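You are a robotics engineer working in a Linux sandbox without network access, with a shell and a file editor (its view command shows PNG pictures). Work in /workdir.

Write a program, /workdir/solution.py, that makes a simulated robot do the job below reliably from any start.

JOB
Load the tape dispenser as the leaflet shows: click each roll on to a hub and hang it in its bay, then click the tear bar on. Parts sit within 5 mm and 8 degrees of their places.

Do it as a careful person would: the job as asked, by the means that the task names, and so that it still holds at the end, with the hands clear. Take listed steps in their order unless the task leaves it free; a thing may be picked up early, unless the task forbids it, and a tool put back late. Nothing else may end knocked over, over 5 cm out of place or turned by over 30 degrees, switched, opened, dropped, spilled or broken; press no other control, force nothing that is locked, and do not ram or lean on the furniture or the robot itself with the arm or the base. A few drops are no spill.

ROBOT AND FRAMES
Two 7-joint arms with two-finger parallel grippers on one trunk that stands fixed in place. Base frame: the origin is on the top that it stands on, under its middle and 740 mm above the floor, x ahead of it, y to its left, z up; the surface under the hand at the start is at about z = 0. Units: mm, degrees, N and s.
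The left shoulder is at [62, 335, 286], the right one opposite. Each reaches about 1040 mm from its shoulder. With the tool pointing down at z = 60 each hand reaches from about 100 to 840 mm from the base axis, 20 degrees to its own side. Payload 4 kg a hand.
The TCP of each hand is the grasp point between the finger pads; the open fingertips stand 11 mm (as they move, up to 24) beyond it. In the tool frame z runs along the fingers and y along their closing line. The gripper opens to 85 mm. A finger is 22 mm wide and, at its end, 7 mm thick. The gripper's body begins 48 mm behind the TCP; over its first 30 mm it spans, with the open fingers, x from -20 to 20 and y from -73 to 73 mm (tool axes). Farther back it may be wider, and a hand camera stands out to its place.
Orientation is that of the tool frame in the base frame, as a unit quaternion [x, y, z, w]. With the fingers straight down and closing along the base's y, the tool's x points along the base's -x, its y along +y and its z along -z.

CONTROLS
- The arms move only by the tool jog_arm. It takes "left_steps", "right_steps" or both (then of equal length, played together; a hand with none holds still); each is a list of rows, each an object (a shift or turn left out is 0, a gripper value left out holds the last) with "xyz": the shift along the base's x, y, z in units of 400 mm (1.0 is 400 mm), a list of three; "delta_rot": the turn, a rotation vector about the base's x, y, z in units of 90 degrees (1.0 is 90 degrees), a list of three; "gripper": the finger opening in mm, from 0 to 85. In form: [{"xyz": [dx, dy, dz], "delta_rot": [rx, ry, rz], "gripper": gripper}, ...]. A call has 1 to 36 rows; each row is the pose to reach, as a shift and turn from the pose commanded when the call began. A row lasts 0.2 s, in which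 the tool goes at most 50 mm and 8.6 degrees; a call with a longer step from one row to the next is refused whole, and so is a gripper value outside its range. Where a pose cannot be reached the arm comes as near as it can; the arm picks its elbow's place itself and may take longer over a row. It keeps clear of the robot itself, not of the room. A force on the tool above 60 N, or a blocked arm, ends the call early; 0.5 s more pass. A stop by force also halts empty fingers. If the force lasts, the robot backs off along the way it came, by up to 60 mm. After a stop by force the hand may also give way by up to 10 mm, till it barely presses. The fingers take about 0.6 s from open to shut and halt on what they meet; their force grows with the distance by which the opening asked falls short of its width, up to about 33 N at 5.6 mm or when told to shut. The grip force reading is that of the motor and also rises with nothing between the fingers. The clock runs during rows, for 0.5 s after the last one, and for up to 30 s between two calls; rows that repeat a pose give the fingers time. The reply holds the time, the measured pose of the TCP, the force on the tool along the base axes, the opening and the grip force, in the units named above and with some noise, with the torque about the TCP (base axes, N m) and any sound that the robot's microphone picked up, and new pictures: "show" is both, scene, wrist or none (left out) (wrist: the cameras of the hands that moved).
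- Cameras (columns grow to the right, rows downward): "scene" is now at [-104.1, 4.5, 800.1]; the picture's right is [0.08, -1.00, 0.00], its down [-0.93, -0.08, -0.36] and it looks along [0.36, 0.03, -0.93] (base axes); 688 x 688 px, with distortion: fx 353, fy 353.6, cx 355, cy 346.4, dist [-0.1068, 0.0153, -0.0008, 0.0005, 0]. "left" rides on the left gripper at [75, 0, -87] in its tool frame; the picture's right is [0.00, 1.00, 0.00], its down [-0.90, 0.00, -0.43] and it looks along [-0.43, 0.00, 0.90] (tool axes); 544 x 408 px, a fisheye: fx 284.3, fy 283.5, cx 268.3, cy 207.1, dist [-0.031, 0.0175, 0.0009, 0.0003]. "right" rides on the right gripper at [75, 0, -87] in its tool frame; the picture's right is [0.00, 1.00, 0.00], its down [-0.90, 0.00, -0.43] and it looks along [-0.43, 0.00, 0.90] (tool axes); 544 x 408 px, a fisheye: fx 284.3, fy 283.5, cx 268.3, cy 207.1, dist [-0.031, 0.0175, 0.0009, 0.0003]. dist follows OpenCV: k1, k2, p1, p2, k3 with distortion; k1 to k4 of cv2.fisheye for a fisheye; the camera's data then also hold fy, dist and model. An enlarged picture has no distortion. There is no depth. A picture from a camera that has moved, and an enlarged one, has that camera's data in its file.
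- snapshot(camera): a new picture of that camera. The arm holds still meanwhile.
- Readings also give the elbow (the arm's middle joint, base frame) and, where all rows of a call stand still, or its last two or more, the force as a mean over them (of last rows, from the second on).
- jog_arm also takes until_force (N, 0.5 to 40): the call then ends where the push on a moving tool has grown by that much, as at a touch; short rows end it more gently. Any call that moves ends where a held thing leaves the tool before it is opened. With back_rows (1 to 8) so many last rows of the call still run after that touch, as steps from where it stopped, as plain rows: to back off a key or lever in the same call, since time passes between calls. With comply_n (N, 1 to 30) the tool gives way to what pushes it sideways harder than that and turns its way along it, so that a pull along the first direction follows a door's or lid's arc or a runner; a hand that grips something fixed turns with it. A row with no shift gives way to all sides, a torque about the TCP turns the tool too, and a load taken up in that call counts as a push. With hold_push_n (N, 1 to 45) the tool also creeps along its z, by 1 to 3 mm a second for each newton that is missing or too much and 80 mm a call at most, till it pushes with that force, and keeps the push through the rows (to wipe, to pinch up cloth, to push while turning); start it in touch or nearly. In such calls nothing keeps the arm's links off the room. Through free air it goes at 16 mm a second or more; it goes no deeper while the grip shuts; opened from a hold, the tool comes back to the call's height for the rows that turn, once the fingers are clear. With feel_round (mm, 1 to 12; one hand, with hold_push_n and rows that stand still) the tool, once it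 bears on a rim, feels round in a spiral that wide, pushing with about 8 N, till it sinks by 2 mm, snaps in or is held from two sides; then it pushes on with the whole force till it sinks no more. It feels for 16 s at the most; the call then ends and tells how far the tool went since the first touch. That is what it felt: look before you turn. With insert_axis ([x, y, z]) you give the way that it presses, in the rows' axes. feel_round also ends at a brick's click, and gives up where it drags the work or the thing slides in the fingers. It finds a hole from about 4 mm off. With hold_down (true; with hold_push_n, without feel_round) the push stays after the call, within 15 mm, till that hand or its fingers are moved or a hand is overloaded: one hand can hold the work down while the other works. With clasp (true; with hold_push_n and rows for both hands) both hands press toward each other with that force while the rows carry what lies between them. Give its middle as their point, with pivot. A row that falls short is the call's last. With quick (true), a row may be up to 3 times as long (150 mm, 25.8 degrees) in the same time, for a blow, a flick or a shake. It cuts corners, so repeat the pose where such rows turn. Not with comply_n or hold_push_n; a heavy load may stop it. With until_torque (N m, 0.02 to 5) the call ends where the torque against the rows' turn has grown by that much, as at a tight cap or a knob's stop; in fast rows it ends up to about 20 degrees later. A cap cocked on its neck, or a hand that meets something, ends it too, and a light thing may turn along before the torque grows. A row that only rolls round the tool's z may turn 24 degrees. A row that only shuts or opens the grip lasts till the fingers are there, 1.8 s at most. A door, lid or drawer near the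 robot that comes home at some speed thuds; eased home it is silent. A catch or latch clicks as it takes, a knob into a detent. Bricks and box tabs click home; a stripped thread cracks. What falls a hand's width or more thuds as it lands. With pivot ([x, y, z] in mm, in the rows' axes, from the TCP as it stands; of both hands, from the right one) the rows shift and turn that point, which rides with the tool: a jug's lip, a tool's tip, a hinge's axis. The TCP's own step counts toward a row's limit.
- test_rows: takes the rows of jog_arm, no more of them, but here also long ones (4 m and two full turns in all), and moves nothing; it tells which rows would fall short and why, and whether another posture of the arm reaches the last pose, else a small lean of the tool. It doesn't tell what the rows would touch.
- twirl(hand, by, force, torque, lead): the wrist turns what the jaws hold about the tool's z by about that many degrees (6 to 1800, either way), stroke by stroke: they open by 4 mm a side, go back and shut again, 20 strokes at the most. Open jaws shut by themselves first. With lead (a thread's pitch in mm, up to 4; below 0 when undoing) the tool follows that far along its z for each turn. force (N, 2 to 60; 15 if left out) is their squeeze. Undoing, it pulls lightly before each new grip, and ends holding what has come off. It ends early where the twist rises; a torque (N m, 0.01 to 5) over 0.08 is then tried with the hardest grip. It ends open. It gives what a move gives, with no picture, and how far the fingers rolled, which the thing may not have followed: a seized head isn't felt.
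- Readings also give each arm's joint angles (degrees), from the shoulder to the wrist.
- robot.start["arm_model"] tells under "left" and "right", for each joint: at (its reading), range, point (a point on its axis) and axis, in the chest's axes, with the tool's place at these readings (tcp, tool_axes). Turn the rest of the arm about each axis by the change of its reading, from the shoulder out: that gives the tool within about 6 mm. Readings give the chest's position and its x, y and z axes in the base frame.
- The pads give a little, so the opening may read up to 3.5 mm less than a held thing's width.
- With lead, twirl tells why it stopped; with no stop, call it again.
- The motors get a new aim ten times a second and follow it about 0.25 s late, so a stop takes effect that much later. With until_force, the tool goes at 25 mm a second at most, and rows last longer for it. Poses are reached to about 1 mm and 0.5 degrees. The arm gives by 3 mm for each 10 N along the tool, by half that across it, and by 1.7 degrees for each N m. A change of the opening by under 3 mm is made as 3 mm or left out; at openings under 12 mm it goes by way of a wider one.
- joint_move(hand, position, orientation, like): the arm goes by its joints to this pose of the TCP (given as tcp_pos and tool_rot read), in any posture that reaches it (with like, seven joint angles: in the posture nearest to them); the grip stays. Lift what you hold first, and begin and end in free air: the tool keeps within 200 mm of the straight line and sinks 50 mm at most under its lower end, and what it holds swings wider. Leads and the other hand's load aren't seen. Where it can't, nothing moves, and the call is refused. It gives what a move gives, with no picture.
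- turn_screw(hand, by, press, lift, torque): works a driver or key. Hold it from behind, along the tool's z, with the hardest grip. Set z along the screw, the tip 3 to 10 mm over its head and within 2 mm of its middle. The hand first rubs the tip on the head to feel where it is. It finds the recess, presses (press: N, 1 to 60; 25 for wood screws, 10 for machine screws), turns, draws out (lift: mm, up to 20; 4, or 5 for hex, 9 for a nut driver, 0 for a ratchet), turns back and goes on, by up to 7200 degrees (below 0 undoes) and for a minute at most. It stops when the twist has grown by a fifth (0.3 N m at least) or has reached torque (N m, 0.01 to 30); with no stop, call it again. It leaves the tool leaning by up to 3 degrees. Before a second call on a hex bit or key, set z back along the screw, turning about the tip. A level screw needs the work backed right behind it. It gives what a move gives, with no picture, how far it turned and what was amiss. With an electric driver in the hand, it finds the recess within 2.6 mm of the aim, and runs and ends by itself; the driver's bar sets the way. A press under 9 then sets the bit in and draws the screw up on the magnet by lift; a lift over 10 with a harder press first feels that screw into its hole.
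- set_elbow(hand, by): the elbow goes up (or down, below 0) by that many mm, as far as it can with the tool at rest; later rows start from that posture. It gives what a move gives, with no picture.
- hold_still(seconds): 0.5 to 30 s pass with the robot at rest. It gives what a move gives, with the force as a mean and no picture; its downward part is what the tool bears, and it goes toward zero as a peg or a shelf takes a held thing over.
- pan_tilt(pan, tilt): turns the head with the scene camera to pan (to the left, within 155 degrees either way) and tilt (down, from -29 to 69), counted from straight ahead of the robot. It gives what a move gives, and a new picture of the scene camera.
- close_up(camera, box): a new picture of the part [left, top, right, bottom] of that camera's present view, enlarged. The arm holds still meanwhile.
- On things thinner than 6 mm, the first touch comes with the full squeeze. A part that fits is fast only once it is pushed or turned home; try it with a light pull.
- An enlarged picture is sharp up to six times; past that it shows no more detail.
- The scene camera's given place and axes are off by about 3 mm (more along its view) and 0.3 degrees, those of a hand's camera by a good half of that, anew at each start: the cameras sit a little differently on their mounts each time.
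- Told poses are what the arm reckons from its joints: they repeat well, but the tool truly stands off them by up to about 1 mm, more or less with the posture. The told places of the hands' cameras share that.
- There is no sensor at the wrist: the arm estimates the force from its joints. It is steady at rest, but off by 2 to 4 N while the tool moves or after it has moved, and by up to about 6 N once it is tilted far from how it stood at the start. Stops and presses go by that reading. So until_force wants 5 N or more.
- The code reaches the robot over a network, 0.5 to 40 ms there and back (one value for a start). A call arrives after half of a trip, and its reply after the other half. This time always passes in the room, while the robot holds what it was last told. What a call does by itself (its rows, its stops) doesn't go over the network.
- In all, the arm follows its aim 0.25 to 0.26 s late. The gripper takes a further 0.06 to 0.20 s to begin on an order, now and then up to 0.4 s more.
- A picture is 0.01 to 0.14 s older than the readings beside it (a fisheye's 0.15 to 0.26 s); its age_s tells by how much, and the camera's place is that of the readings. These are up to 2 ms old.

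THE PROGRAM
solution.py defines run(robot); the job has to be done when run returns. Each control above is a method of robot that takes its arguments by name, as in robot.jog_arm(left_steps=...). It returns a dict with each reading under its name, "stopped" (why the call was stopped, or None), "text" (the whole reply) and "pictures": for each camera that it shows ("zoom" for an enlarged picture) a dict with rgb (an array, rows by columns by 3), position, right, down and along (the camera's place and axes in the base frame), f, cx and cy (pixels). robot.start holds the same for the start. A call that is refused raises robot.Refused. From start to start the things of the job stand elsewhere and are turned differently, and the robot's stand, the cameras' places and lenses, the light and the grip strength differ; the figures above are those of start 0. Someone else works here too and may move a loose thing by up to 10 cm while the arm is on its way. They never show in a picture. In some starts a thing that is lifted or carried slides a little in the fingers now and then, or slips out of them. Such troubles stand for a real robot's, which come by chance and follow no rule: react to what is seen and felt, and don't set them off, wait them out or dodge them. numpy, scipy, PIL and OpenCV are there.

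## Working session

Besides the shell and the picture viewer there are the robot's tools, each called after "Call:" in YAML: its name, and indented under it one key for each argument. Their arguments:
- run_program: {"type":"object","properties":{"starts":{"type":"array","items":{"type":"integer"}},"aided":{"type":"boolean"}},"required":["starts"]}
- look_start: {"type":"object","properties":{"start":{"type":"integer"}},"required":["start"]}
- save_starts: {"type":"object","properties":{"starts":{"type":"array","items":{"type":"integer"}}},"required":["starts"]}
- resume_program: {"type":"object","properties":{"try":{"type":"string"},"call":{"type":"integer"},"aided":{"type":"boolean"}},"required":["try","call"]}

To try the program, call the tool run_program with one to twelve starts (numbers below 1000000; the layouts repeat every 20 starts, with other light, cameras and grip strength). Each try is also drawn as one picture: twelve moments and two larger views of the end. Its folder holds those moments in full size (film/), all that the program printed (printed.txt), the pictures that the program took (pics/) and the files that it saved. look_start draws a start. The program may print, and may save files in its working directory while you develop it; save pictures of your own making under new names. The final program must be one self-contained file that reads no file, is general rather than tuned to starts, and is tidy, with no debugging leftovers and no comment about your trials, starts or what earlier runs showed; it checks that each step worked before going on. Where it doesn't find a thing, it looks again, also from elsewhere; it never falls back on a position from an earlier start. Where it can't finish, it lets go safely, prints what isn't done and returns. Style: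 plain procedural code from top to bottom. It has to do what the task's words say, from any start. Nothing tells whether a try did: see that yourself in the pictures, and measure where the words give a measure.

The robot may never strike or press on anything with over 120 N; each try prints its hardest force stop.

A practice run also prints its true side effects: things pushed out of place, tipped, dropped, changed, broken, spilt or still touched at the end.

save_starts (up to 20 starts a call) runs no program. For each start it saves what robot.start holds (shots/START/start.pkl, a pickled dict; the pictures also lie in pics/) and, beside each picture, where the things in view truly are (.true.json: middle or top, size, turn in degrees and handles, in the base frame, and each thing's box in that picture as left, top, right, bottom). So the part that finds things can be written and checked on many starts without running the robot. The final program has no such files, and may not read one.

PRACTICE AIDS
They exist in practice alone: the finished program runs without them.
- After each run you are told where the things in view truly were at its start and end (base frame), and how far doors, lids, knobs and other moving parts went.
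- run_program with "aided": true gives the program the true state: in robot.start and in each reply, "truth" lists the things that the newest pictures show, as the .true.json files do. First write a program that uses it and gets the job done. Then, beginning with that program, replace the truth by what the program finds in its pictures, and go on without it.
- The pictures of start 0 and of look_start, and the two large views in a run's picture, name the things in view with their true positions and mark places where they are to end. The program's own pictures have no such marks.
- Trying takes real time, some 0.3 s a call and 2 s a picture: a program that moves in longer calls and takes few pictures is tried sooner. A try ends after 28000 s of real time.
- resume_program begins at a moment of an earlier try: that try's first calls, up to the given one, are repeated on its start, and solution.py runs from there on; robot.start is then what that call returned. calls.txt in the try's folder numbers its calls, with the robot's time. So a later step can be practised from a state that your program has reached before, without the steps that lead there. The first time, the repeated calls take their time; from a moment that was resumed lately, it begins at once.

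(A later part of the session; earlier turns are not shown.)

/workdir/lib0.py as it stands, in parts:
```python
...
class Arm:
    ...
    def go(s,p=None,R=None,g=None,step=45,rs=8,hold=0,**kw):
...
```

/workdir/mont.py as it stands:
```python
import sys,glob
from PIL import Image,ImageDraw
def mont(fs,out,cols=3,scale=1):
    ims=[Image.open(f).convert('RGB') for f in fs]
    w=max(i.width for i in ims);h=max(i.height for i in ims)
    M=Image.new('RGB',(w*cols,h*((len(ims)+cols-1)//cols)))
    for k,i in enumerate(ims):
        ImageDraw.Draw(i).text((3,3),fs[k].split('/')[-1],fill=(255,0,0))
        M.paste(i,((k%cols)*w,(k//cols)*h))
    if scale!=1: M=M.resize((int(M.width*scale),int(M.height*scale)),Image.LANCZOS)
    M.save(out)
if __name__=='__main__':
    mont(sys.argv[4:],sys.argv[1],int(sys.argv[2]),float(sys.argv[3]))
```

```bash
cd /workdir; head -c 2600 runs/004_start4/printed.txt | grep -v '^\(left\|right\|chest\|head\)[_ ][a-z]*[_:]'; python3 mont.py v/m.png 3 0.8 runs/004_start4/pics/*zoom.png
```

```text
dict_keys(['stopped', 'text', 'left hand would fall short', 'pictures']) left hand would fall short: row 1 (row 1: joint 6, 7 at its end (1 is at the shoulder); short by 20.0 mm and 69.0 degrees; another posture of the arm reaches the last pose)
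every row is in reach
left hand would fall short: row 3 (row 3: joint 4 at its end (1 is at the shoulder); short by 502.0 mm and 0.0 degrees; no clear posture reaches the last pose from here)
go left [350. 450. 350.] -> [349.6, 450.2, 349.7] [0.001, 1.0, -0.001, 0.002] F [0.6, -0.8, 0.5] T [0.15, -0.07, 0.04] g 85.3 0.1 None [] t 1.8
time_s: 11.5
left_joint angles: [-87.8, 33.8, -106.0, 96.8, 32.4, 93.0, 160.7]
right_joint angles: [-24.8, 56.4, -51.4, 139.6, -108.2, 49.2, -36.1]
head pan, tilt: [4.3, 68.8]
go right [331.9  29.9 277.7] -> [331.8, 29.5, 277.5] [-0.236, 0.68, 0.648, 0.249] F [2.1, 0.6, -0.9] T [-0.01, -0.15, 0.4] g 85.3 0.0 None [] t 12.8
go right [331.9  29.9 277.7] -> [331.9, 29.5, 277.5] [-0.233, 0.682, 0.649, 0.246] F [2.5, 0.8, -0.5] T [-0.04, -0.1, 0.52] g 48.3 0.0 None [] t 14.6
go right [331.9  29.9 277.7] -> [331.8, 29.5, 277.5] [-0.233, 0.681, 0.649, 0.246] F [2.5, 0.9, -0.5] T [-0.04, -0.1, 0.51] g 0.0 27.5 None [] t 16.4
time_s: 21.1
left_joint angles: [-87.8, 33.8, -106.0, 96.8, 32.4, 93.0, 160.7]
right_joint angles: [-31.7, 66.9, -65.9, 139.1, -115.4, 33.3, -117.4]
head pan, tilt: [4.3, 68.8]
go right [331.9  29.9 277.7] -> [332.2, 29.7, 277.9] [0.315, 0.649, 0.631, -0.284] F [2.8, 2.
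```

View /workdir/v/m.png

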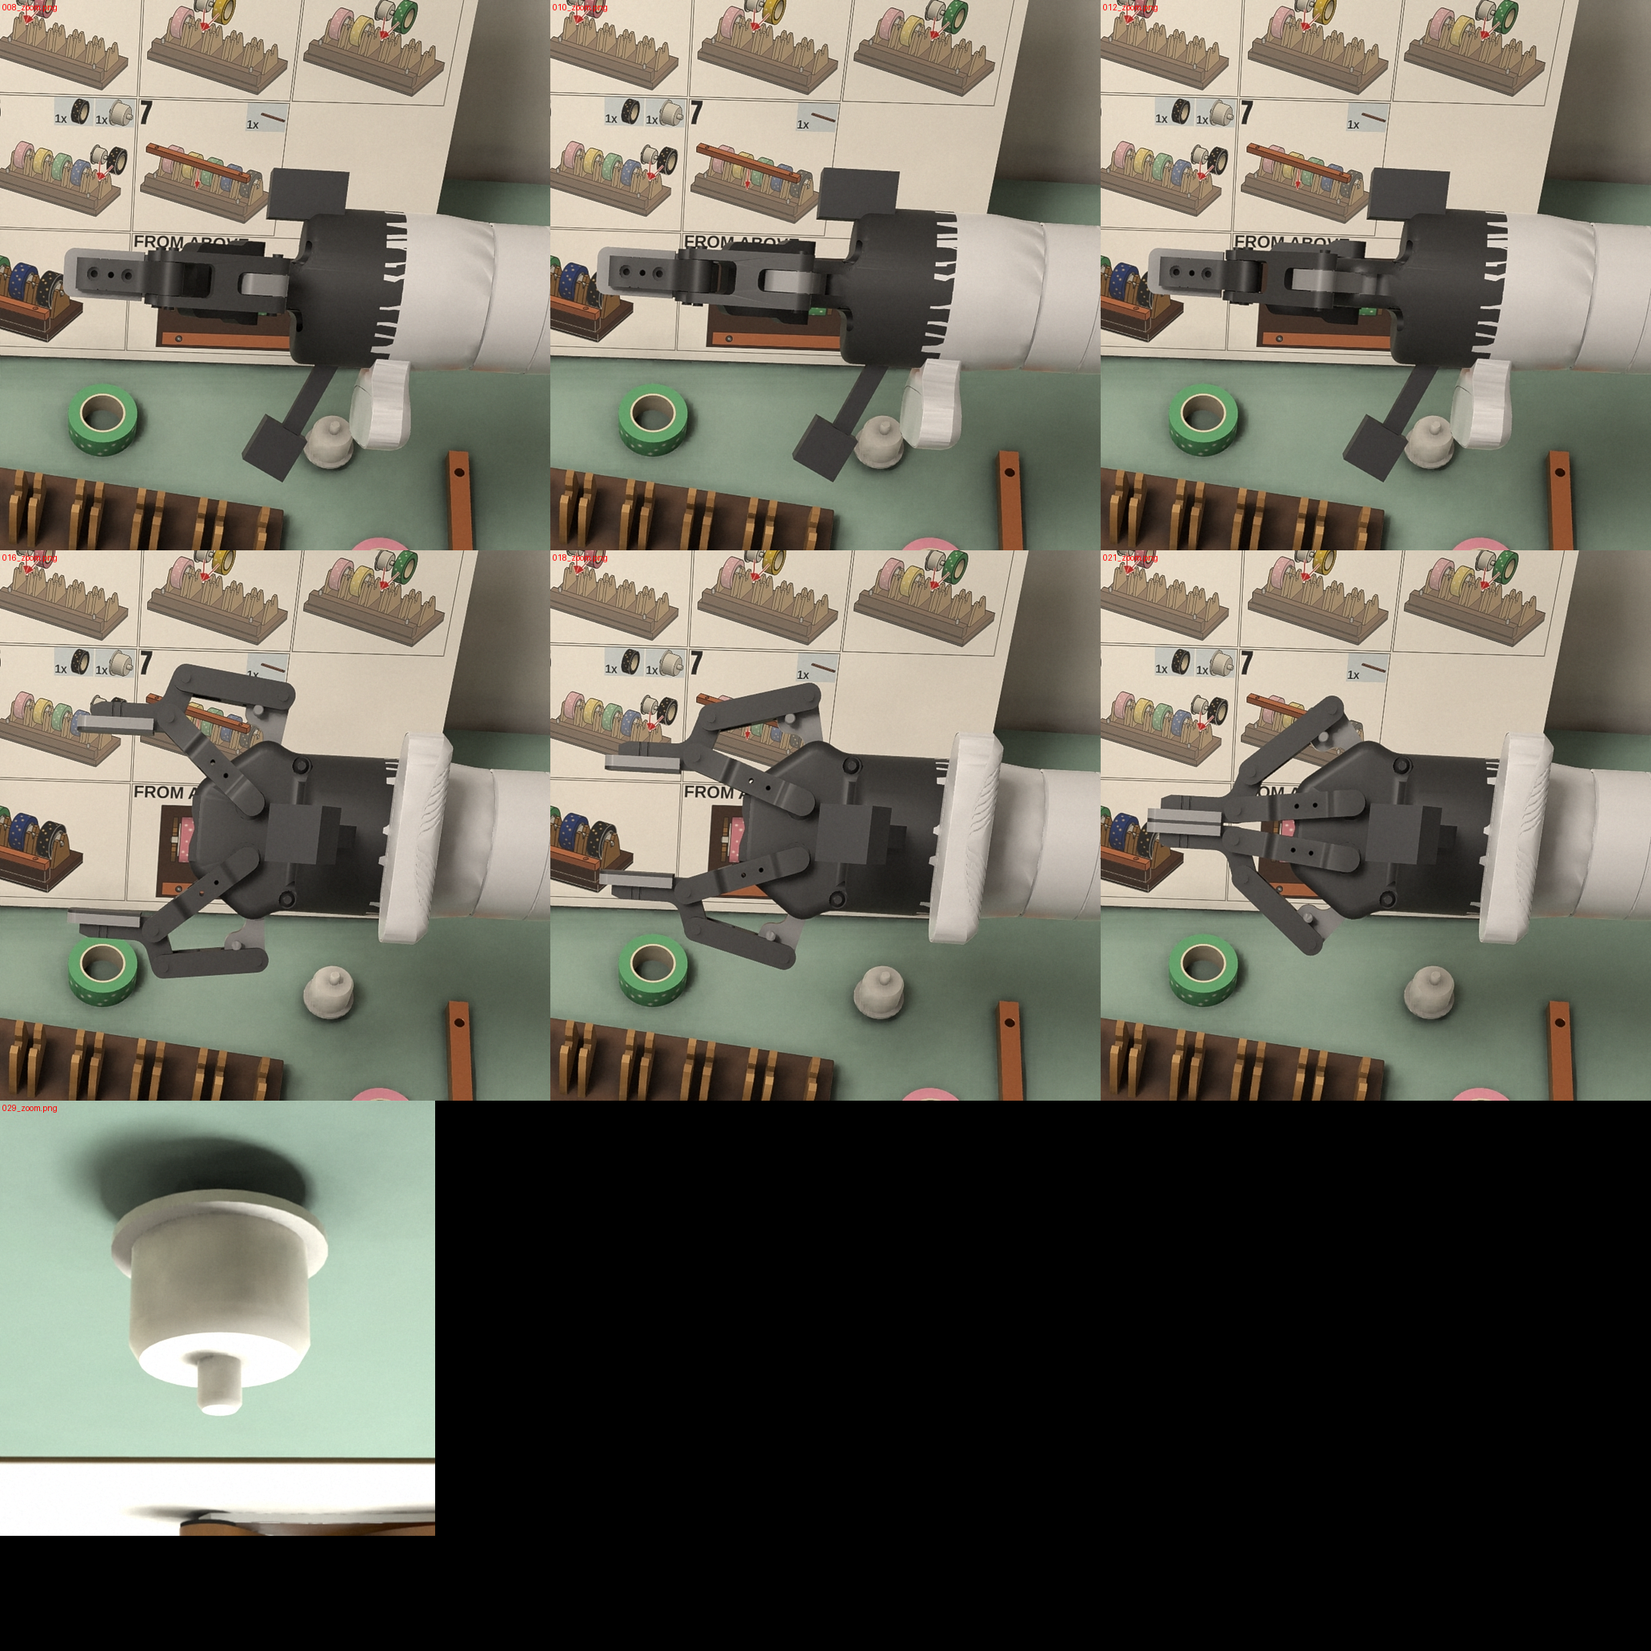

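```bash
cd /workdir; cat > dv.py <<'E'
import json,numpy as np,cv2
from PIL import Image
def load(f):
    c=json.load(open(f.replace('.png','.json')))
    for k in ('position','right','down','along','dist'):
        if k in c: c[k]=np.array(c[k],float)
    c['rgb']=np.array(Image.open(f).convert('RGB'));return c
def ray(c,u,v):
    return c['along']+c['right']*(u-c['cx'])/c['f']+c['down']*(v-c['cy'])/c['f']
def onz(c,u,v,z):
    d=ray(c,u,v);return c['position']+d*(z-c['position'][2])/d[2]
def proj(c,P):
    d=np.asarray(P,float)-c['position'];z=d@c['along']
    return np.stack([c['cx']+c['f']*(d@c['right'])/z,c['cy']+c['f']*(d@c['down'])/z],-1)
def draw(c,curves,s=2,col=(255,0,0)):
    im=cv2.resize(c['rgb'],None,fx=s,fy=s,interpolation=cv2.INTER_CUBIC)
    for P in curves:
        q=(proj(c,P)+.5)*s-.5
        cv2.polylines(im,[np.round(q*16).astype(np.int32)],False,col,1,cv2.LINE_AA,4)
    return im
def circ(c,r,n=64):
    t=np.linspace(0,2*np.pi,n);return np.array(c)+np.c_[r*np.cos(t),r*np.sin(t),0*t]
E
cat runs/004_start4/pics/029_zoom.json; python3 -c "
from dv import *
a=load('runs/004_start4/pics/029_zoom.png');b=load('runs/003_start4/pics/019_zoom.png')
prof=[(3.2,0),(3.2,7),(18,7),(18,9),(14.25,9),(14.25,26),(12.5,29),(3.5,29),(3.5,36),(2.7,37)]
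ims=[draw(c,[circ([x,y,z],r) for r,z in prof],2)[150:950,200:900] for c,(x,y) in ((a,(405,260)),(b,(405,260)))]
Image.fromarray(np.hstack(ims)).save('v/m.png')
"
```

```text
{"position": [405.2, 110.4, 82.4], "right": [-1.0, -0.0004, -0.0017], "down": [-0.0016, 0.334, 0.9426], "along": [0.0002, 0.9425, -0.3341], "f": 1217.2, "cx": 269.8, "cy": 348.3, "age_s": 0.209}
```

View /workdir/v/m.png

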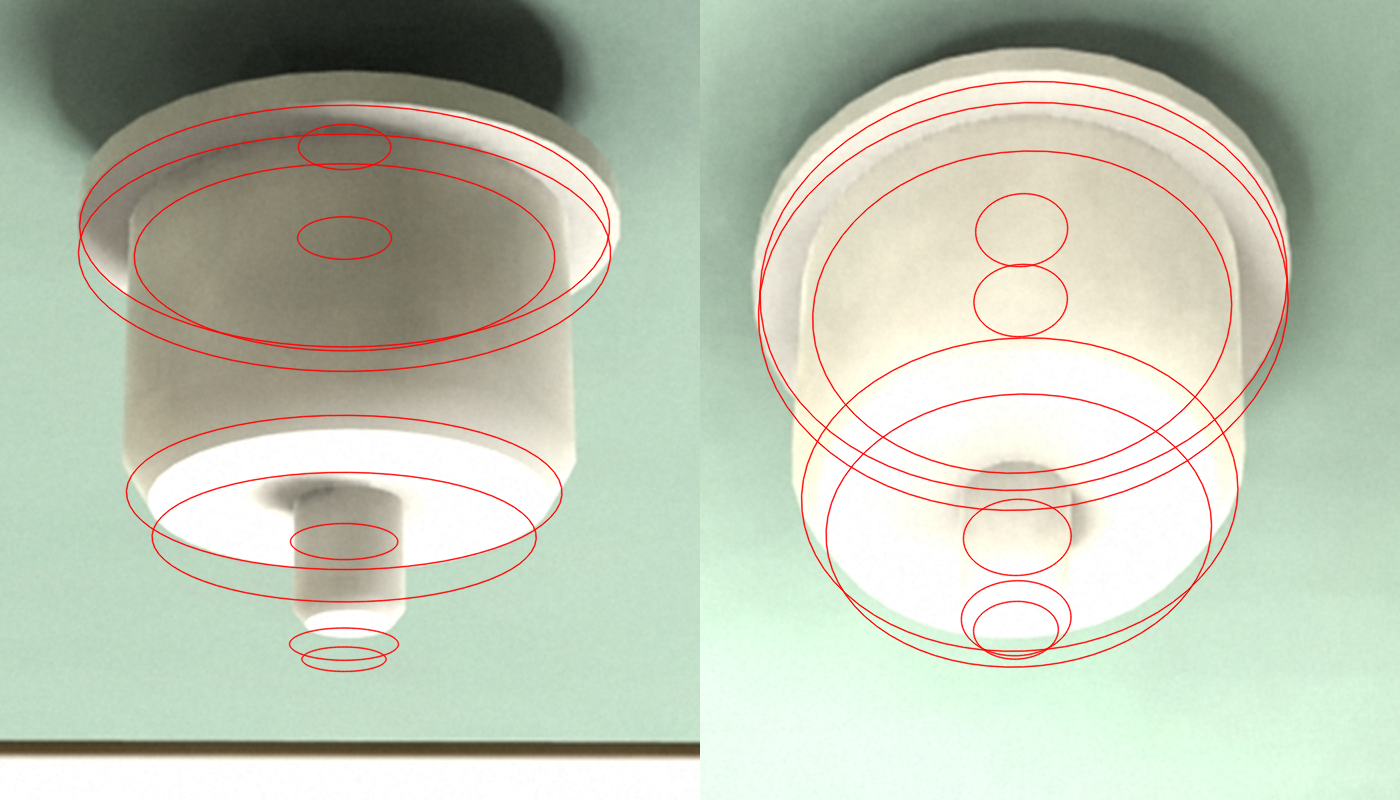

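```bash
cd /workdir; cat lib0.py > solution.py; cat >> solution.py <<'E'
def run(robot):
    L=Arm(robot,'left');R=Arm(robot,'right')
    L.go([250,120,200]);R.go([200,-150,200])
    for h in ('left','right'):
        robot.close_up(camera=h,box=[110,200,430,380])
    robot.close_up(camera='left',box=[110,230,200,320]);robot.close_up(camera='left',box=[345,230,435,320])
    for g in (60,30,10,0):
        L.go(g=g,hold=3);robot.close_up(camera='left',box=[170,200,370,330])
E
```

```text
(no output)
```

Call:
run_program:
  starts: [4]

```text
start 4: the program ran to its end; ended at 11 s after 14 calls; force stops 0; side effects: none; picture: runs/005_start4/film.png
truly, at the start (base frame, mm): tape dispenser middle [317.0, 12.0, 27.0], turned -95.0 degrees; tape hub middle [248.0, 232.0, 19.0], turned -117.0 degrees; tape hub middle [149.0, 246.0, 19.0], turned -103.0 degrees; tape hub middle [405.0, 260.0, 19.0], turned 147.0 degrees; tape hub middle [109.0, 169.0, 19.0], turned 9.0 degrees; tape hub middle [415.0, -138.0, 19.0], turned 178.0 degrees; pink starry tape roll middle [312.0, -174.0, 10.0], turned -80.0 degrees; yellow starry tape roll middle [319.0, 205.0, 10.0], turned -93.0 degrees; green starry tape roll middle [424.0, 27.0, 10.0], turned -31.0 degrees; blue starry tape roll middle [101.0, 16.0, 10.0], turned 179.0 degrees; black starry tape roll middle [288.0, 340.0, 10.0], turned 39.0 degrees; copper tear bar middle [309.0, -232.0, 6.0], turned -180.0 degrees; tape leaflet middle [578.0, 17.0, 133.0], turned -88.0 degrees; letter e block middle [429.0, -352.0, 12.0], turned -92.0 degrees; letter r block middle [367.0, -352.0, 12.0], turned -90.0 degrees; red line lock middle [305.0, -352.0, 10.0], turned -90.0 degrees
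truly, at the end (base frame, mm): tape dispenser middle [317.0, 12.0, 27.0], turned -95.0 degrees; tape hub middle [248.0, 232.0, 19.0], turned -117.0 degrees; tape hub middle [149.0, 246.0, 19.0], turned -103.0 degrees; tape hub middle [405.0, 260.0, 19.0], turned 147.0 degrees; tape hub middle [109.0, 169.0, 19.0], turned 9.0 degrees; tape hub middle [415.0, -138.0, 19.0], turned 178.0 degrees; pink starry tape roll middle [312.0, -174.0, 10.0], turned -80.0 degrees; yellow starry tape roll middle [319.0, 205.0, 10.0], turned -93.0 degrees; green starry tape roll middle [424.0, 27.0, 10.0], turned -31.0 degrees; blue starry tape roll middle [101.0, 16.0, 10.0], turned 179.0 degrees; black starry tape roll middle [288.0, 340.0, 10.0], turned 39.0 degrees; copper tear bar middle [309.0, -232.0, 6.0], turned -180.0 degrees; hub holder middle [215.0, 20.0, 8.0], turned -90.0 degrees; figure two block middle [181.0, -352.0, 12.0], turned -92.0 degrees; red line lock middle [243.0, -352.0, 10.0], turned -90.0 degrees; red line lock middle [305.0, -352.0, 10.0], turned -90.0 degrees
go left [250. 120. 200.] -> [250.1, 120.3, 199.6] [0.001, 1.0, 0.001, 0.002] F [0.8, 0.8, 0.1] T [-0.03, 0.06, -0.04] g 85.3 0.1 None [] t 2.1
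go right [ 200. -150.  200.] -> [199.2, -150.8, 200.1] [-0.001, 1.0, 0.0, 0.001] F [2.0, 0.7, 1.7] T [-0.14, 0.16, -0.01] g 85.3 0.1 None [] t 4.0
go left [250. 120. 200.] -> [250.1, 120.4, 199.6] [0.001, 1.0, 0.0, 0.001] F [0.6, -0.1, -0.1] T [0.15, 0.02, 0.0] g 60.5 0.0 None [] t 5.8
go left [250. 120. 200.] -> [250.1, 120.4, 199.6] [0.001, 1.0, 0.0, 0.001] F [0.5, -0.1, -0.2] T [0.16, -0.01, 0.0] g 30.5 0.0 None [] t 7.4
go left [250. 120. 200.] -> [250.1, 120.4, 199.5] [0.001, 1.0, 0.0, 0.001] F [0.4, 0.0, -0.1] T [0.13, 0.0, 0.0] g 10.5 0.0 None [] t 9.1
go left [250. 120. 200.] -> [250.1, 120.4, 199.5] [0.001, 1.0, 0.0, 0.001] F [0.2, 0.1, -0.1] T [0.12, -0.03, 0.01] g 0.0 24.8 None [] t 10.7
```

```bash
cd /workdir; python3 mont.py v/m.png 4 0.8 runs/005_start4/pics/*zoom.png
```

```text
(no output)
```

View /workdir/v/m.png

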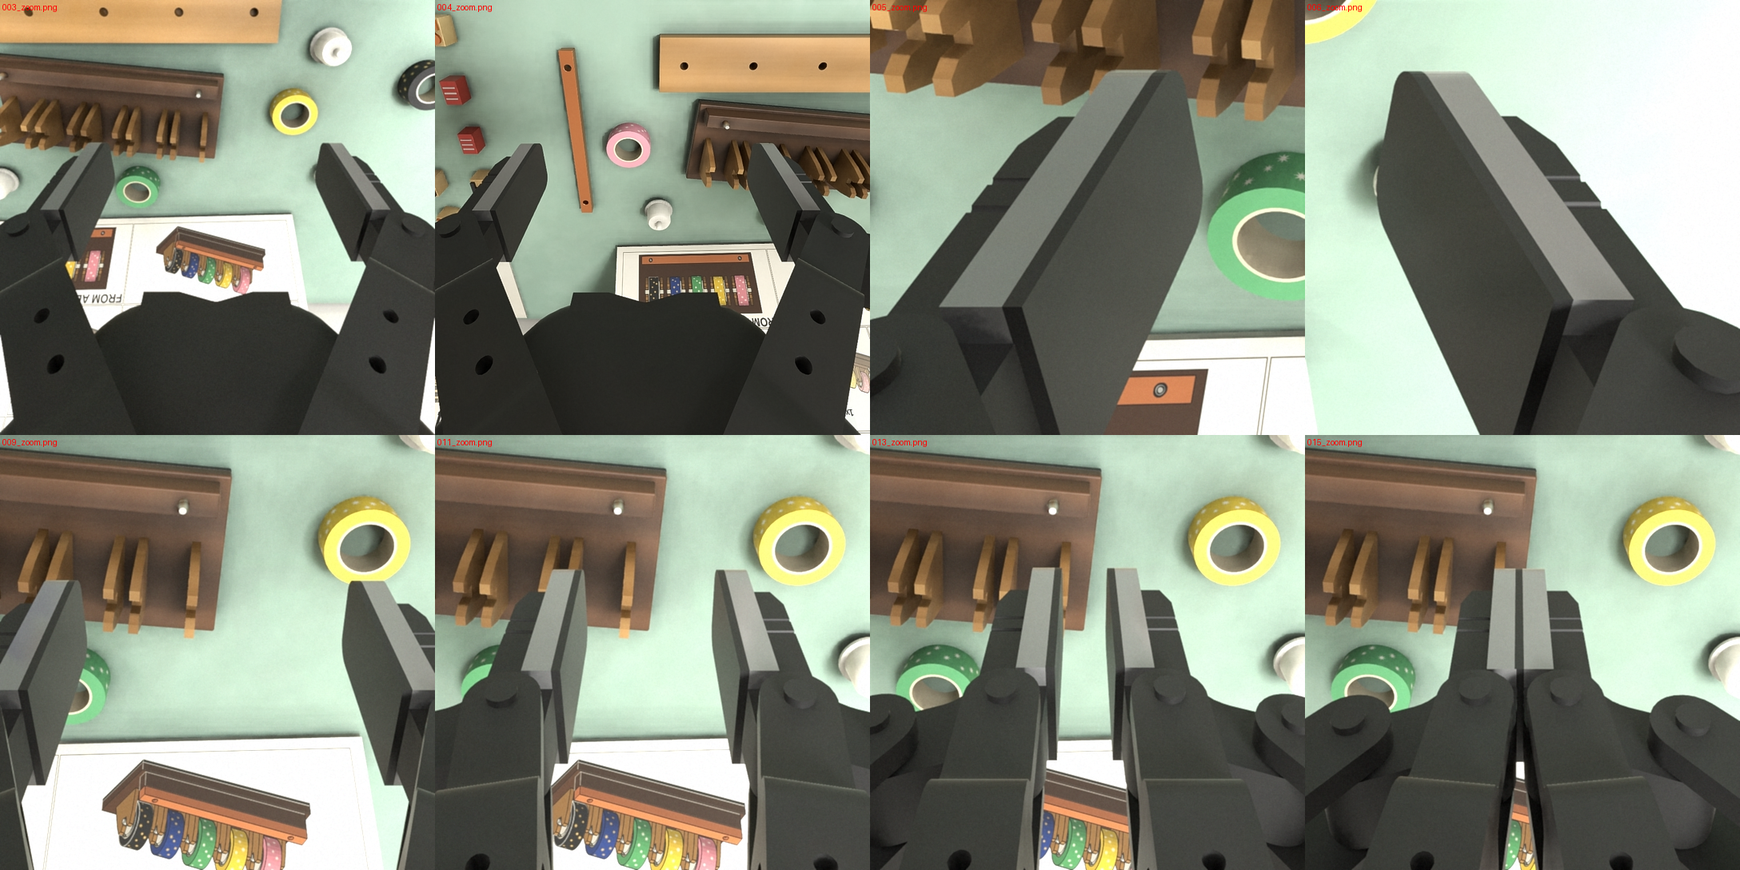

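```bash
cd /workdir; python3 -c "
import pickle,numpy as np
from scipy.spatial.transform import Rotation as Rot
np.set_printoptions(precision=3,suppress=True,linewidth=200)
for i in range(20):
    s=pickle.load(open(f'shots/{i}/start.pkl','rb'))
    o=[]
    for h in ('left','right'):
        c=s['pictures'][h];R=Rot.from_quat(s[h+'_tool_rot']).as_matrix()
        o.append((np.round((c['position']-s[h+'_tcp_pos'])@R,1),np.round(c['along']@R,3),c['f']))
    c=s['pictures']['scene']
    print(i,*o[0],*o[1],c['position'],c['f'],s['head pan, tilt'],s['left_tcp_pos'],s['right_tcp_pos'],s['left_joint angles'][6],s['right_joint angles'][6],s['arm_model']['left']['point'][0])
"
```

```text
0 [ 75.3  -0.7 -86.8] [-0.431 -0.001  0.902] 284.3 [ 75.   -0.6 -87.3] [-0.431  0.     0.902] 284.3 [-104.1    4.5  800.1] 353.0 [4.6, 68.6] [363.1, 100.4, 343.0] [468.3, -276.0, 293.2] 137.9 135.8 [60.0, 330.0, -128.3]
1 [ 74.8  -0.4 -87.3] [-0.43   0.001  0.903] 284.3 [ 74.7  -0.2 -87.4] [-0.431  0.001  0.902] 284.3 [-103.6    8.9  800.9] 370.7 [9.0, 67.8] [408.0, 212.6, 309.7] [433.7, -150.1, 345.2] 155.3 142.4 [60.0, 330.0, -128.3]
2 [ 75.1   0.4 -87.2] [-0.43  -0.001  0.903] 284.3 [ 75.   -0.1 -87.3] [-0.43   0.     0.903] 284.3 [-101.2    7.   802.6] 430.1 [6.8, 66.2] [416.2, 194.7, 352.3] [469.2, -274.0, 341.3] 151.4 143.1 [60.0, 330.0, -128.3]
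3 [ 74.6  -0.1 -87. ] [-0.43  -0.001  0.903] 284.3 [ 74.8   0.  -87.4] [-0.431 -0.     0.902] 284.3 [-93.9  16.8 810.9] 390.5 [14.3, 58.7] [432.5, 156.3, 322.2] [409.0, -209.0, 348.8] 134.4 139.6 [60.0, 330.0, -128.3]
4 [ 75.2   0.4 -86.8] [-0.428 -0.001  0.904] 284.3 [ 75.3   0.1 -87.5] [-0.429 -0.001  0.903] 284.3 [-104.3    4.1  800. ] 383.1 [4.3, 68.8] [453.9, 298.0, 328.4] [433.9, -151.6, 314.6] 148.0 142.8 [60.0, 330.0, -128.3]
5 [ 75.2   0.3 -86.8] [-0.43  -0.     0.903] 284.3 [ 74.6   0.4 -87.4] [-0.429  0.     0.903] 284.3 [-103.1   -7.7  801.2] 344.3 [-7.7, 67.6] [416.3, 194.9, 281.0] [445.8, -113.0, 330.6] 147.2 141.7 [60.0, 330.0, -128.3]
6 [ 74.9   0.3 -86.8] [-0.429  0.002  0.903] 284.3 [ 74.8   0.  -87.5] [-0.431  0.002  0.902] 284.3 [-96.5  30.5 813.4] 373.2 [25.7, 56.6] [560.1, 396.9, 250.5] [452.3, -84.1, 256.4] -142.0 137.1 [60.0, 330.0, -128.3]
7 [ 74.8  -0.4 -86.7] [-0.428  0.001  0.904] 284.3 [ 75.   -0.7 -87.5] [-0.428  0.002  0.904] 284.3 [-102.5   19.5  803.8] 365.5 [18.7, 65.0] [441.6, 128.2, 298.5] [504.3, -202.0, 249.4] 139.5 142.2 [60.0, 330.0, -128.3]
8 [ 74.9   0.  -87. ] [-0.43   0.     0.903] 284.3 [ 74.6   0.1 -87.4] [-0.432  0.001  0.902] 284.3 [-104.3    5.8  800. ] 428.1 [5.9, 68.8] [421.0, 184.3, 323.9] [412.9, -202.1, 346.9] 150.6 138.4 [60.0, 330.0, -128.3]
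9 [ 74.9  -0.1 -86.9] [-0.431 -0.002  0.902] 284.3 [ 74.6   0.2 -87.4] [-0.431 -0.002  0.902] 284.3 [-108.9   22.7  800. ] 336.1 [24.0, 68.8] [345.3, 149.8, 355.3] [493.0, -228.4, 265.6] 145.5 141.1 [60.0, 330.0, -128.3]
10 [ 74.8  -0.4 -86.9] [-0.429 -0.     0.903] 284.3 [ 74.6  -0.2 -87.5] [-0.43   0.001  0.903] 284.3 [-109.9   27.3  800.9] 384.4 [28.6, 67.8] [392.8, 511.6, 303.9] [373.4, 49.8, 296.8] -146.0 129.6 [60.0, 330.0, -128.3]
11 [ 75.5  -0.1 -87. ] [-0.431  0.     0.902] 284.3 [ 75.4   0.2 -87.3] [-0.431 -0.     0.902] 284.3 [-101.6   24.4  806.1] 414.3 [22.7, 62.9] [432.8, 430.1, 349.3] [375.5, 27.7, 281.7] -158.5 131.6 [60.0, 330.0, -128.3]
12 [ 75.    0.2 -87.4] [-0.431  0.002  0.902] 284.3 [ 75.    0.2 -87.4] [-0.431  0.     0.902] 284.3 [-103.6   -2.1  800.4] 385.4 [-2.1, 68.3] [434.5, 151.1, 327.7] [493.6, -227.2, 264.9] 142.2 143.1 [60.0, 330.0, -128.3]
13 [ 75.4   0.3 -86.7] [-0.431  0.     0.902] 284.3 [ 75.3   0.4 -87.4] [-0.43   0.001  0.903] 284.3 [-97.9   5.2 805.2] 395.2 [4.8, 63.7] [517.0, 166.0, 246.3] [518.7, -295.4, 277.7] 141.8 149.9 [60.0, 330.0, -128.3]
14 [ 75.1  -0.4 -86.9] [-0.431 -0.002  0.902] 284.3 [ 75.1  -0.1 -87.5] [-0.431 -0.002  0.902] 284.3 [-105.8   13.8  800. ] 368.4 [14.3, 68.8] [453.3, 77.7, 339.2] [471.6, -269.3, 299.0] 140.7 141.3 [60.0, 330.0, -128.3]
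15 [ 75.   -0.5 -87.1] [-0.431 -0.002  0.902] 284.3 [ 75.2  -0.3 -87.2] [-0.431 -0.002  0.902] 284.3 [-99.    2.7 804.2] 399.5 [2.5, 64.7] [376.4, 7.8, 263.7] [487.6, -378.0, 294.1] 133.0 -147.5 [60.0, 330.0, -128.3]
16 [ 75.1   0.6 -87. ] [-0.43  -0.002  0.903] 284.3 [ 75.1   0.3 -87.2] [-0.431  0.     0.902] 284.3 [-91.8  22.6 815.2] 396.4 [18.3, 55.2] [370.3, 271.7, 320.2] [443.5, -122.2, 307.2] 134.9 140.1 [60.0, 330.0, -128.3]
17 [ 75.4   0.1 -87. ] [-0.43  -0.001  0.903] 284.3 [ 75.3   0.1 -87.6] [-0.43  -0.     0.903] 284.3 [-96.2   3.  806.7] 395.5 [2.7, 62.3] [433.3, 153.6, 263.3] [494.1, -226.4, 246.4] 143.3 141.5 [60.0, 330.0, -128.3]
18 [ 74.9  -0.1 -87.3] [-0.428 -0.     0.904] 284.3 [ 74.5  -0.5 -87.2] [-0.429 -0.     0.903] 284.3 [-96.4  -0.7 806.4] 354.8 [-0.6, 62.6] [436.1, 325.0, 338.6] [434.0, -150.7, 246.4] 142.4 140.8 [60.0, 330.0, -128.3]
19 [ 75.   -0.4 -86.9] [-0.43   0.001  0.903] 284.3 [ 75.1  -0.4 -87.3] [-0.43   0.002  0.903] 284.3 [-103.4    0.4  800.5] 419.2 [0.4, 68.2] [536.4, 86.9, 289.0] [451.5, -303.6, 248.7] 141.2 130.7 [60.0, 330.0, -128.3]
```

```bash
cd /workdir; cat > lib1.py <<'E'
import numpy as np, cv2, json
from scipy.spatial.transform import Rotation as Rot
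DOWN=Rot.from_quat([0,1,0,0])
S={}
def att(yaw,tilt=0): return Rot.from_euler('ZY',[yaw,tilt],degrees=True)*DOWN
def pos(h): return np.array(S['r'][h+'_tcp_pos'],float)
def rot(h): return Rot.from_quat(S['r'][h+'_tool_rot'])
def yaw_of(R):
    y=R.apply([0,1,0]);return np.degrees(np.arctan2(-y[0],y[1]))
def wrap(a): return (a+180)%360-180
def show(h,tag=''):
    r=S['r']
    extra=[l for l in r['text'].split('\n') if not l.startswith(('left_','right_','chest','head','time_s')) and 'joints allow' not in l]
    R=rot(h);e=(R*DOWN.inv()).as_euler('ZYX',degrees=True)
    print(tag,h[0],r[h+'_tcp_pos'],np.round(e,1).tolist(),'F',r[h+'_contact_force'],'g',r[h+'_grip_width'],r[h+'_grip_force'],'j',[round(a) for a in r[h+'_joint angles']],'t',r['time_s'],r['stopped'] or '',' | '.join(extra))
def rows(h,p,R,step=45,rs=8):
    p0,R0=pos(h),rot(h)
    dy=wrap(yaw_of(R)-yaw_of(R0));j7=S['r'][h+'_joint angles'][6];sg=-1 if h=='left' else 1
    dy=min((dy,dy-360,dy+360),key=lambda d:abs(d)*.01+max(0,abs(j7+sg*d)-160))
    rest=(Rot.from_euler('z',-dy,degrees=True)*R*R0.inv()).as_rotvec(degrees=True)
    n=max(1,int(np.ceil(max(np.linalg.norm(p-p0)/step,np.hypot(dy,np.linalg.norm(rest))/rs))))
    return [(p0+(p-p0)*k/n,Rot.from_euler('z',dy*k/n,degrees=True)*Rot.from_rotvec(rest*k/n,degrees=True)*R0) for k in range(1,n+1)]
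def go(h,p=None,R=None,g=None,step=45,hold=0,tag='',**kw):
    p=pos(h) if p is None else np.array(p,float);R=rot(h) if R is None else R
    path=rows(h,p,R,step);path+=[path[-1]]*hold
    for i in range(0,len(path),20 if len(path)>36 or abs(1)>0 and (path[-1][1]*rot(h).inv()).magnitude()>0.5 or len(path)>20 and (path[len(path)//2][1]*rot(h).inv()).magnitude()>0.5 else 36):
        pass
    chunk=36 if max((q[1]*rot(h).inv()).magnitude() for q in path)<2.8 else 20
    for i in range(0,len(path),chunk):
        p0,R0=pos(h),rot(h)
        rr=[{'xyz':list((q-p0)/400),'delta_rot':list((Q*R0.inv()).as_rotvec(degrees=True)/90),**({} if g is None else {'gripper':g})} for q,Q in path[i:i+chunk]]
        S['r']=S['robot'].jog_arm(**{h+'_steps':rr},**kw)
        if S['r']['stopped']: break
    show(h,tag+str(np.round(p,1).tolist()))
    return S['r']
def grip(h,g,tag='grip'):
    S['r']=S['robot'].jog_arm(**{h+'_steps':[{'gripper':g}]});show(h,tag)
def rel(h,d,n=1,tag='rel',**kw):
    S['r']=S['robot'].jog_arm(**{h+'_steps':[{'xyz':list(np.array(d,float)*k/n/400)} for k in range(1,n+1)]},**kw);show(h,tag+str(d))
def proj_fish(c,P):
    d=np.array(P,float);x,y,z=d[1],-.9025*(d[0]-75)-.4308*(d[2]+87),-.4308*(d[0]-75)+.9025*(d[2]+87)
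    r=np.hypot(x,y);t=np.arctan2(r,z);k=c['dist'];td=t*(1+k[0]*t**2+k[1]*t**4+k[2]*t**6+k[3]*t**8)
    return np.array([c['cx']+c['f']*td*x/r,c['cy']+c['fy']*td*y/r])
def zoom(h,P,half,tag=''):
    c=S['robot'].start['pictures'][h];q=rot(h).inv().apply(np.array(P,float)-pos(h))
    u,v=proj_fish(c,q);w=c['f']*half/np.linalg.norm(q-[75,0,-87])
    r=S['robot'].close_up(camera=h,box=[max(0,u-w),max(0,v-w),min(543,u+w),min(407,v+w)])
    S['n']=S.get('n',0)+1;z=r['pictures']['zoom']
    import pickle;pickle.dump(dict(z,tcp=pos(h),quat=rot(h).as_quat(),width=S['r'][h+'_grip_width'],hand=h,tag=tag),open(f"z{S['n']:03d}_{tag}.pkl",'wb'))
    return z
def begin(robot): S.update(robot=robot,r=robot.start)
def truth(name): return [t for t in S['robot'].start['truth'] if name in t['name']]
E
python3 - <<'E'
s=open('/workdir/lib1.py').read()
a=s.index("    for i in range(0,len(path),20 if");b=s.index("    chunk=36")
open('/workdir/lib1.py','w').write(s[:a]+s[b:])
E
cat lib1.py > solution.py; cat >> solution.py <<'E'
def run(robot):
    begin(robot)
    d=truth('dispenser')[0];D=np.array(d['centre']);a=d['yaw']
    H={12:[215,20,16],41:[265,20,16],139:[271,142,16]}[int(D[1])];H=np.array(H,float)
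    for h,s in (('left',1),('right',-1)):
        o='right' if h=='left' else 'left'
        go(o,[300,-s*480,330],att(0))
        go(h,H+[0,0,180],att(0))
        robot_f=zoom(h,pos(h)+[-11,0,8],62,'fing')
        for yaw,tilt,off in ((0,0,[40,0,90]),(90,0,[0,0,100]),(180,0,[-40,0,90]),(270,0,[0,0,100]),(270,-35,[0,0,100]),(90,-35,[0,0,100]),(90,40,[0,0,100])):
            go(h,H+off,att(s*yaw,tilt));zoom(h,H,80,'hold')
        Rz=Rot.from_euler('z',a,degrees=True)
        for yaw,tilt,u in ((90,40,-90),(90,40,0),(90,40,90),(180,0,90),(180,0,-90),(90,-30,90),(0,0,90),(0,0,0),(0,0,-90)):
            P=D+Rz.apply([u*s,0,0]);go(h,P+[0,0,85],att(s*yaw,tilt));zoom(h,P,65,'disp')
        go(h,pos(h)+[0,0,150])
E
```

```text
(no output)
```

Call:
run_program:
  starts: [5,1]
  aided: true

```text
start 5: the program ran to its end; ended at 96 s after 74 calls; force stops 0; side effects: none; picture: runs/006_start5/film.png
truly, at the start (base frame, mm): tape dispenser middle [426.0, 41.0, 27.0], turned -85.0 degrees; tape hub middle [258.0, 236.0, 19.0], turned -11.0 degrees; tape hub middle [179.0, 179.0, 19.0], turned -33.0 degrees; tape hub middle [262.0, 296.0, 19.0], turned -91.0 degrees; tape hub middle [414.0, -124.0, 19.0], turned -66.0 degrees; tape hub middle [344.0, -162.0, 19.0], turned -113.0 degrees; pink starry tape roll middle [114.0, 1.0, 10.0], turned 18.0 degrees; yellow starry tape roll middle [151.0, 104.0, 10.0], turned 159.0 degrees; green starry tape roll middle [473.0, 235.0, 10.0], turned 163.0 degrees; blue starry tape roll middle [479.0, -159.0, 10.0], turned 87.0 degrees; black starry tape roll middle [330.0, 230.0, 10.0], turned -60.0 degrees; copper tear bar middle [403.0, -264.0, 6.0], turned 32.0 degrees; tape leaflet middle [624.0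, 20.0, 133.0], turned -90.0 degrees; hub holder middle [265.0, 20.0, 8.0], turned -90.0 degrees; letter r block middle [417.0, -352.0, 12.0], turned -90.0 degrees; letter e block middle [479.0, -352.0, 12.0], turned -92.0 degrees
truly, at the end (base frame, mm): tape dispenser middle [426.0, 41.0, 27.0], turned -85.0 degrees; tape hub middle [258.0, 236.0, 19.0], turned -11.0 degrees; tape hub middle [179.0, 179.0, 19.0], turned -33.0 degrees; tape hub middle [262.0, 296.0, 19.0], turned -91.0 degrees; tape hub middle [414.0, -124.0, 19.0], turned -66.0 degrees; tape hub middle [344.0, -162.0, 19.0], turned -113.0 degrees; pink starry tape roll middle [114.0, 1.0, 10.0], turned 18.0 degrees; yellow starry tape roll middle [151.0, 104.0, 10.0], turned 159.0 degrees; green starry tape roll middle [473.0, 235.0, 10.0], turned 163.0 degrees; blue starry tape roll middle [479.0, -159.0, 10.0], turned 87.0 degrees; black starry tape roll middle [330.0, 230.0, 10.0], turned -60.0 degrees; copper tear bar middle [403.0, -264.0, 6.0], turned 32.0 degrees; tape leaflet middle [624.0, 20.0, 133.0], turned -90.0 degrees; hub holder middle [265.0, 20.0, 8.0], turned -90.0 degrees; red tape gun middle [309.0, 551.0, 29.0], turned 10.0 degrees; letter r block middle [417.0, -352.0, 12.0], turned -90.0 degrees
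truly, parts that move: brown carton right wall turns from 90 (shut) to 0 (open) degrees: 2 at the start, 2 to 2 on the way, 2 at the end
93, 45, -118, 104, 39, 99, 154] t 50.6  
[265.0, 20.0, 196.0] r [264.2, 19.4, 196.6] [-0.0, -0.1, 0.1] F [-1.2, -0.4, -0.8] g 85.3 0.1 j [21, 31, -57, 103, 29, 62, 92] t 54.9  
[305.0, 20.0, 106.0] r [305.1, 20.1, 105.7] [-0.0, 0.2, -0.2] F [-1.9, 1.0, -0.3] g 85.3 0.0 j [23, 41, -49, 105, 39, 52, 90] t 56.1  
[265.0, 20.0, 116.0] r [263.9, 19.8, 116.2] [-89.9, 0.0, 0.0] F [-0.7, 0.2, -0.3] g 85.3 0.1 j [41, 30, -26, 110, 18, 44, 13] t 59.8  
[225.0, 20.0, 106.0] r [225.8, 20.1, 105.6] [179.5, -0.1, 0.3] F [-1.1, 0.0, -1.1] g 85.3 0.1 j [64, 27, 0, 114, 0, 39, -65] t 62.8  
[265.0, 20.0, 116.0] r [264.3, 20.6, 116.2] [90.0, 0.1, -0.1] F [-1.2, -0.2, -0.2] g 85.3 0.0 j [77, 29, 25, 111, -17, 44, -133] t 65.7  
[265.0, 20.0, 116.0] r [265.5, 19.4, 116.5] [90.4, -34.6, -0.3] F [-0.3, 1.0, -0.8] g 85.3 0.0 j [-2, 39, -59, 137, -55, -10, -76] t 68.0  
[265.0, 20.0, 116.0] r [264.9, 20.0, 116.9] [-90.1, -35.2, -0.3] F [-1.4, -1.1, -0.3] g 85.3 0.0 j [48, 57, -41, 77, 36, 96, -5] t 73.6  
[265.0, 20.0, 116.0] r [264.3, 19.2, 115.4] [-90.1, 40.1, 0.1] F [-0.7, 0.8, -1.2] g 85.3 0.0 j [14, 31, -29, 141, 52, -22, 0] t 76.5  
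[433.8, -48.7, 112.0] r [434.1, -48.8, 112.6] [-90.1, 40.1, 0.1] F [-1.4, -0.2, -0.4] g 85.3 0.0 j [-31, 67, -77, 117, 61, 30, 19] t 78.5  
[426.0, 41.0, 112.0] r [426.1, 41.5, 111.5] [-90.0, 39.8, 0.0] F [-1.0, 0.6, 0.2] g 85.3 0.1 j [-16, 63, -71, 112, 65, 24, 6] t 79.9  
[418.2, 130.7, 112.0] r [418.7, 131.4, 111.8] [-90.0, 39.7, 0.0] F [-1.3, 0.3, -0.3] g 85.3 0.0 j [-1, 61, -66, 105, 66, 22, -2] t 80.8  
[418.2, 130.7, 112.0] r [417.4, 130.7, 112.6] [179.9, 0.1, 0.1] F [-0.5, -0.4, 0.4] g 85.3 0.2 j [37, 51, -32, 71, 27, 65, -70] t 83.9  
[433.8, -48.7, 112.0] r [433.7, -49.3, 112.1] [-179.9, 0.2, -0.2] F [0.1, 0.0, 0.4] g 85.3 0.1 j [15, 39, -34, 98, 27, 51, -60] t 85.5  
[418.2, 130.7, 112.0] r [418.7, 130.7, 112.1] [-90.0, -30.2, -0.1] F [-0.6, -0.9, -0.8] g 85.3 0.0 j [54, 75, -37, 23, 48, 114, 24] t 88.7  
[418.2, 130.7, 112.0] r [418.6, 130.2, 111.9] [0.1, -0.0, 0.3] F [-1.6, -0.7, -0.9] g 85.3 0.0 j [25, 64, -66, 71, 56, 78, 94] t 91.6  
[426.0, 41.0, 112.0] r [425.1, 41.6, 111.9] [0.0, 0.2, 0.0] F [0.0, 1.0, 0.6] g 85.3 0.0 j [12, 59, -68, 85, 56, 74, 93] t 92.5  
[433.8, -48.7, 112.0] r [434.6, -48.8, 112.0] [0.0, -0.3, -0.1] F [-1.3, 0.8, -0.1] g 85.3 0.1 j [-1, 56, -70, 97, 57, 70, 96] t 93.7  
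[434.6, -48.8, 262.0] r [434.1, -48.7, 261.3] [0.0, -0.3, -0.3] F [-0.7, 0.5, -0.9] g 85.3 0.1 j [-2, 46, -79, 83, 45, 87, 105] t 95.8

start 1: the program ran to its end; ended at 101 s after 74 calls; force stops 0; side effects: none; picture: runs/006_start1/film.png
truly, at the start (base frame, mm): tape dispenser middle [443.0, 139.0, 27.0], turned -90.0 degrees; tape hub middle [86.0, 184.0, 19.0], turned -6.0 degrees; tape hub middle [227.0, 279.0, 19.0], turned 163.0 degrees; tape hub middle [254.0, -60.0, 19.0], turned -109.0 degrees; tape hub middle [145.0, 174.0, 19.0], turned 97.0 degrees; tape hub middle [209.0, 204.0, 19.0], turned -4.0 degrees; pink starry tape roll middle [461.0, -53.0, 10.0], turned -145.0 degrees; yellow starry tape roll middle [195.0, 407.0, 10.0], turned 83.0 degrees; green starry tape roll middle [455.0, 407.0, 10.0], turned 101.0 degrees; blue starry tape roll middle [375.0, -91.0, 10.0], turned -87.0 degrees; black starry tape roll middle [306.0, 431.0, 10.0], turned 45.0 degrees; copper tear bar middle [352.0, -151.0, 6.0], turned -3.0 degrees; tape leaflet middle [624.0, 116.0, 133.0], turned -91.0 degrees; hub holder middle [271.0, 142.0, 8.0], turned -89.0 degrees; letter r block middle [417.0, -252.0, 12.0], turned -90.0 degrees; letter e block middle [479.0, -252.0, 12.0], turned -92.0 degrees
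truly, at the end (base frame, mm): tape dispenser middle [444.0, 204.0, 27.0], turned -90.0 degrees; tape hub middle [86.0, 184.0, 19.0], turned -6.0 degrees; tape hub middle [227.0, 279.0, 19.0], turned 163.0 degrees; tape hub middle [254.0, -60.0, 19.0], turned -109.0 degrees; tape hub middle [145.0, 174.0, 19.0], turned 97.0 degrees; tape hub middle [209.0, 204.0, 19.0], turned -4.0 degrees; pink starry tape roll middle [461.0, -53.0, 10.0], turned -145.0 degrees; yellow starry tape roll middle [195.0, 407.0, 10.0], turned 83.0 degrees; green starry tape roll middle [455.0, 407.0, 10.0], turned 101.0 degrees; blue starry tape roll middle [375.0, -91.0, 10.0], turned -87.0 degrees; black starry tape roll middle [306.0, 431.0, 10.0], turned 45.0 degrees; copper tear bar middle [352.0, -151.0, 6.0], turned -3.0 degrees; tape leaflet middle [624.0, 116.0, 133.0], turned -91.0 degrees; hub holder middle [271.0, 142.0, 8.0], turned -89.0 degrees; red tape gun middle [309.0, 651.0, 29.0], turned 10.0 degrees; letter r block middle [417.0, -252.0, 12.0], turned -90.0 degrees
, 0.0] F [0.3, -0.8, -0.8] g 85.3 0.1 j [-94, -50, -130, 83, -40, 65, 150] t 60.6  
[271.0, 142.0, 116.0] r [270.6, 142.1, 115.3] [-90.3, 0.1, 0.1] F [1.2, -0.3, -0.9] g 85.3 0.1 j [-82, -56, -111, 86, -54, 75, 66] t 63.6  
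[231.0, 142.0, 106.0] r [231.5, 142.8, 106.7] [-179.9, -0.2, -0.0] F [0.9, -0.6, -0.8] g 85.3 0.1 j [-79, -52, -118, 90, -49, 68, -29] t 66.5  
[271.0, 142.0, 116.0] r [271.1, 141.2, 116.3] [90.0, -0.1, 0.1] F [0.1, 1.1, -1.2] g 85.3 0.2 j [-80, -60, -105, 86, -59, 79, -110] t 69.5  
[271.0, 142.0, 116.0] r [271.1, 141.8, 116.2] [90.2, -35.1, -0.4] F [0.2, 1.2, -1.1] g 85.3 0.0 j [-84, -51, -111, 120, -99, 67, -63] t 71.1  
[271.0, 142.0, 116.0] r [271.9, 140.9, 115.0] [-90.3, -35.1, 0.2] F [1.3, -1.8, -0.5] g 85.3 0.0 j [-97, -71, -131, 41, -25, 109, 39] t 77.0  
[271.0, 142.0, 116.0] r [271.4, 142.7, 116.2] [-90.1, 39.9, 0.1] F [0.0, 2.0, 0.2] g 85.3 0.0 j [-109, -35, -150, 124, -104, 42, 135] t 80.1  
[443.0, 49.0, 112.0] r [440.9, 50.2, 113.6] [-89.9, 40.0, 0.0] F [0.8, 1.5, -1.5] g 85.3 0.0 j [-133, -42, -144, 110, -84, 60, 134] t 82.4  
[443.0, 139.0, 112.0] r [442.6, 140.1, 111.7] [-90.0, 39.9, -0.2] F [-0.5, 2.5, -1.1] g 85.3 0.1 j [-126, -46, -146, 100, -86, 56, 122] t 83.5  
[443.0, 229.0, 112.0] r [445.2, 226.7, 111.3] [-90.3, 40.2, -0.3] F [0.4, 1.0, -2.3] g 85.3 0.0 j [-121, -50, -148, 88, -84, 52, 109] t 85.2  
[443.0, 229.0, 112.0] r [442.5, 228.5, 111.9] [-179.7, -0.0, 0.3] F [0.0, -1.0, -0.5] g 85.3 0.0 j [-110, -73, -106, 39, -67, 94, -33] t 88.6  
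[443.0, 49.0, 112.0] r [443.3, 48.9, 111.9] [179.7, 0.2, -0.3] F [1.3, -0.9, -1.1] g 85.3 0.0 j [-102, -64, -101, 82, -63, 84, 0] t 90.2  
[443.0, 229.0, 112.0] r [442.6, 163.8, 112.6] [-122.8, -19.0, -0.1] F [0.1, -0.3, -0.9] g 85.3 0.1 j [-127, -79, -118, 3, -59, 118, 8] t 92.7  right hand out of reach, approached as far as the arm can: row 8 (row 8: joint 6 at its end (1 is at the shoulder); short by 6.0 mm and 3.0 degrees)
[443.0, 229.0, 112.0] r [442.7, 228.8, 111.6] [0.2, 0.0, 0.0] F [0.7, 0.0, -0.2] g 85.3 0.1 j [-113, -67, -130, 39, -45, 86, 142] t 96.5  
[443.0, 139.0, 112.0] r [443.8, 140.0, 112.1] [-0.1, -0.0, -0.1] F [0.8, -1.0, -2.1] g 85.3 0.0 j [-110, -58, -128, 64, -44, 76, 157] t 98.2  
[443.0, 49.0, 112.0] r [443.2, 48.5, 112.3] [0.0, 0.0, 0.3] F [1.4, -0.7, -0.9] g 85.3 0.1 j [-110, -51, -128, 82, -42, 67, 169] t 99.4  
[443.2, 48.5, 262.3] r [442.8, 49.3, 261.1] [0.0, 0.0, 0.1] F [1.2, 0.8, -0.6] g 85.3 0.0 j [-110, -43, -122, 68, -35, 87, 162] t 101.5
```

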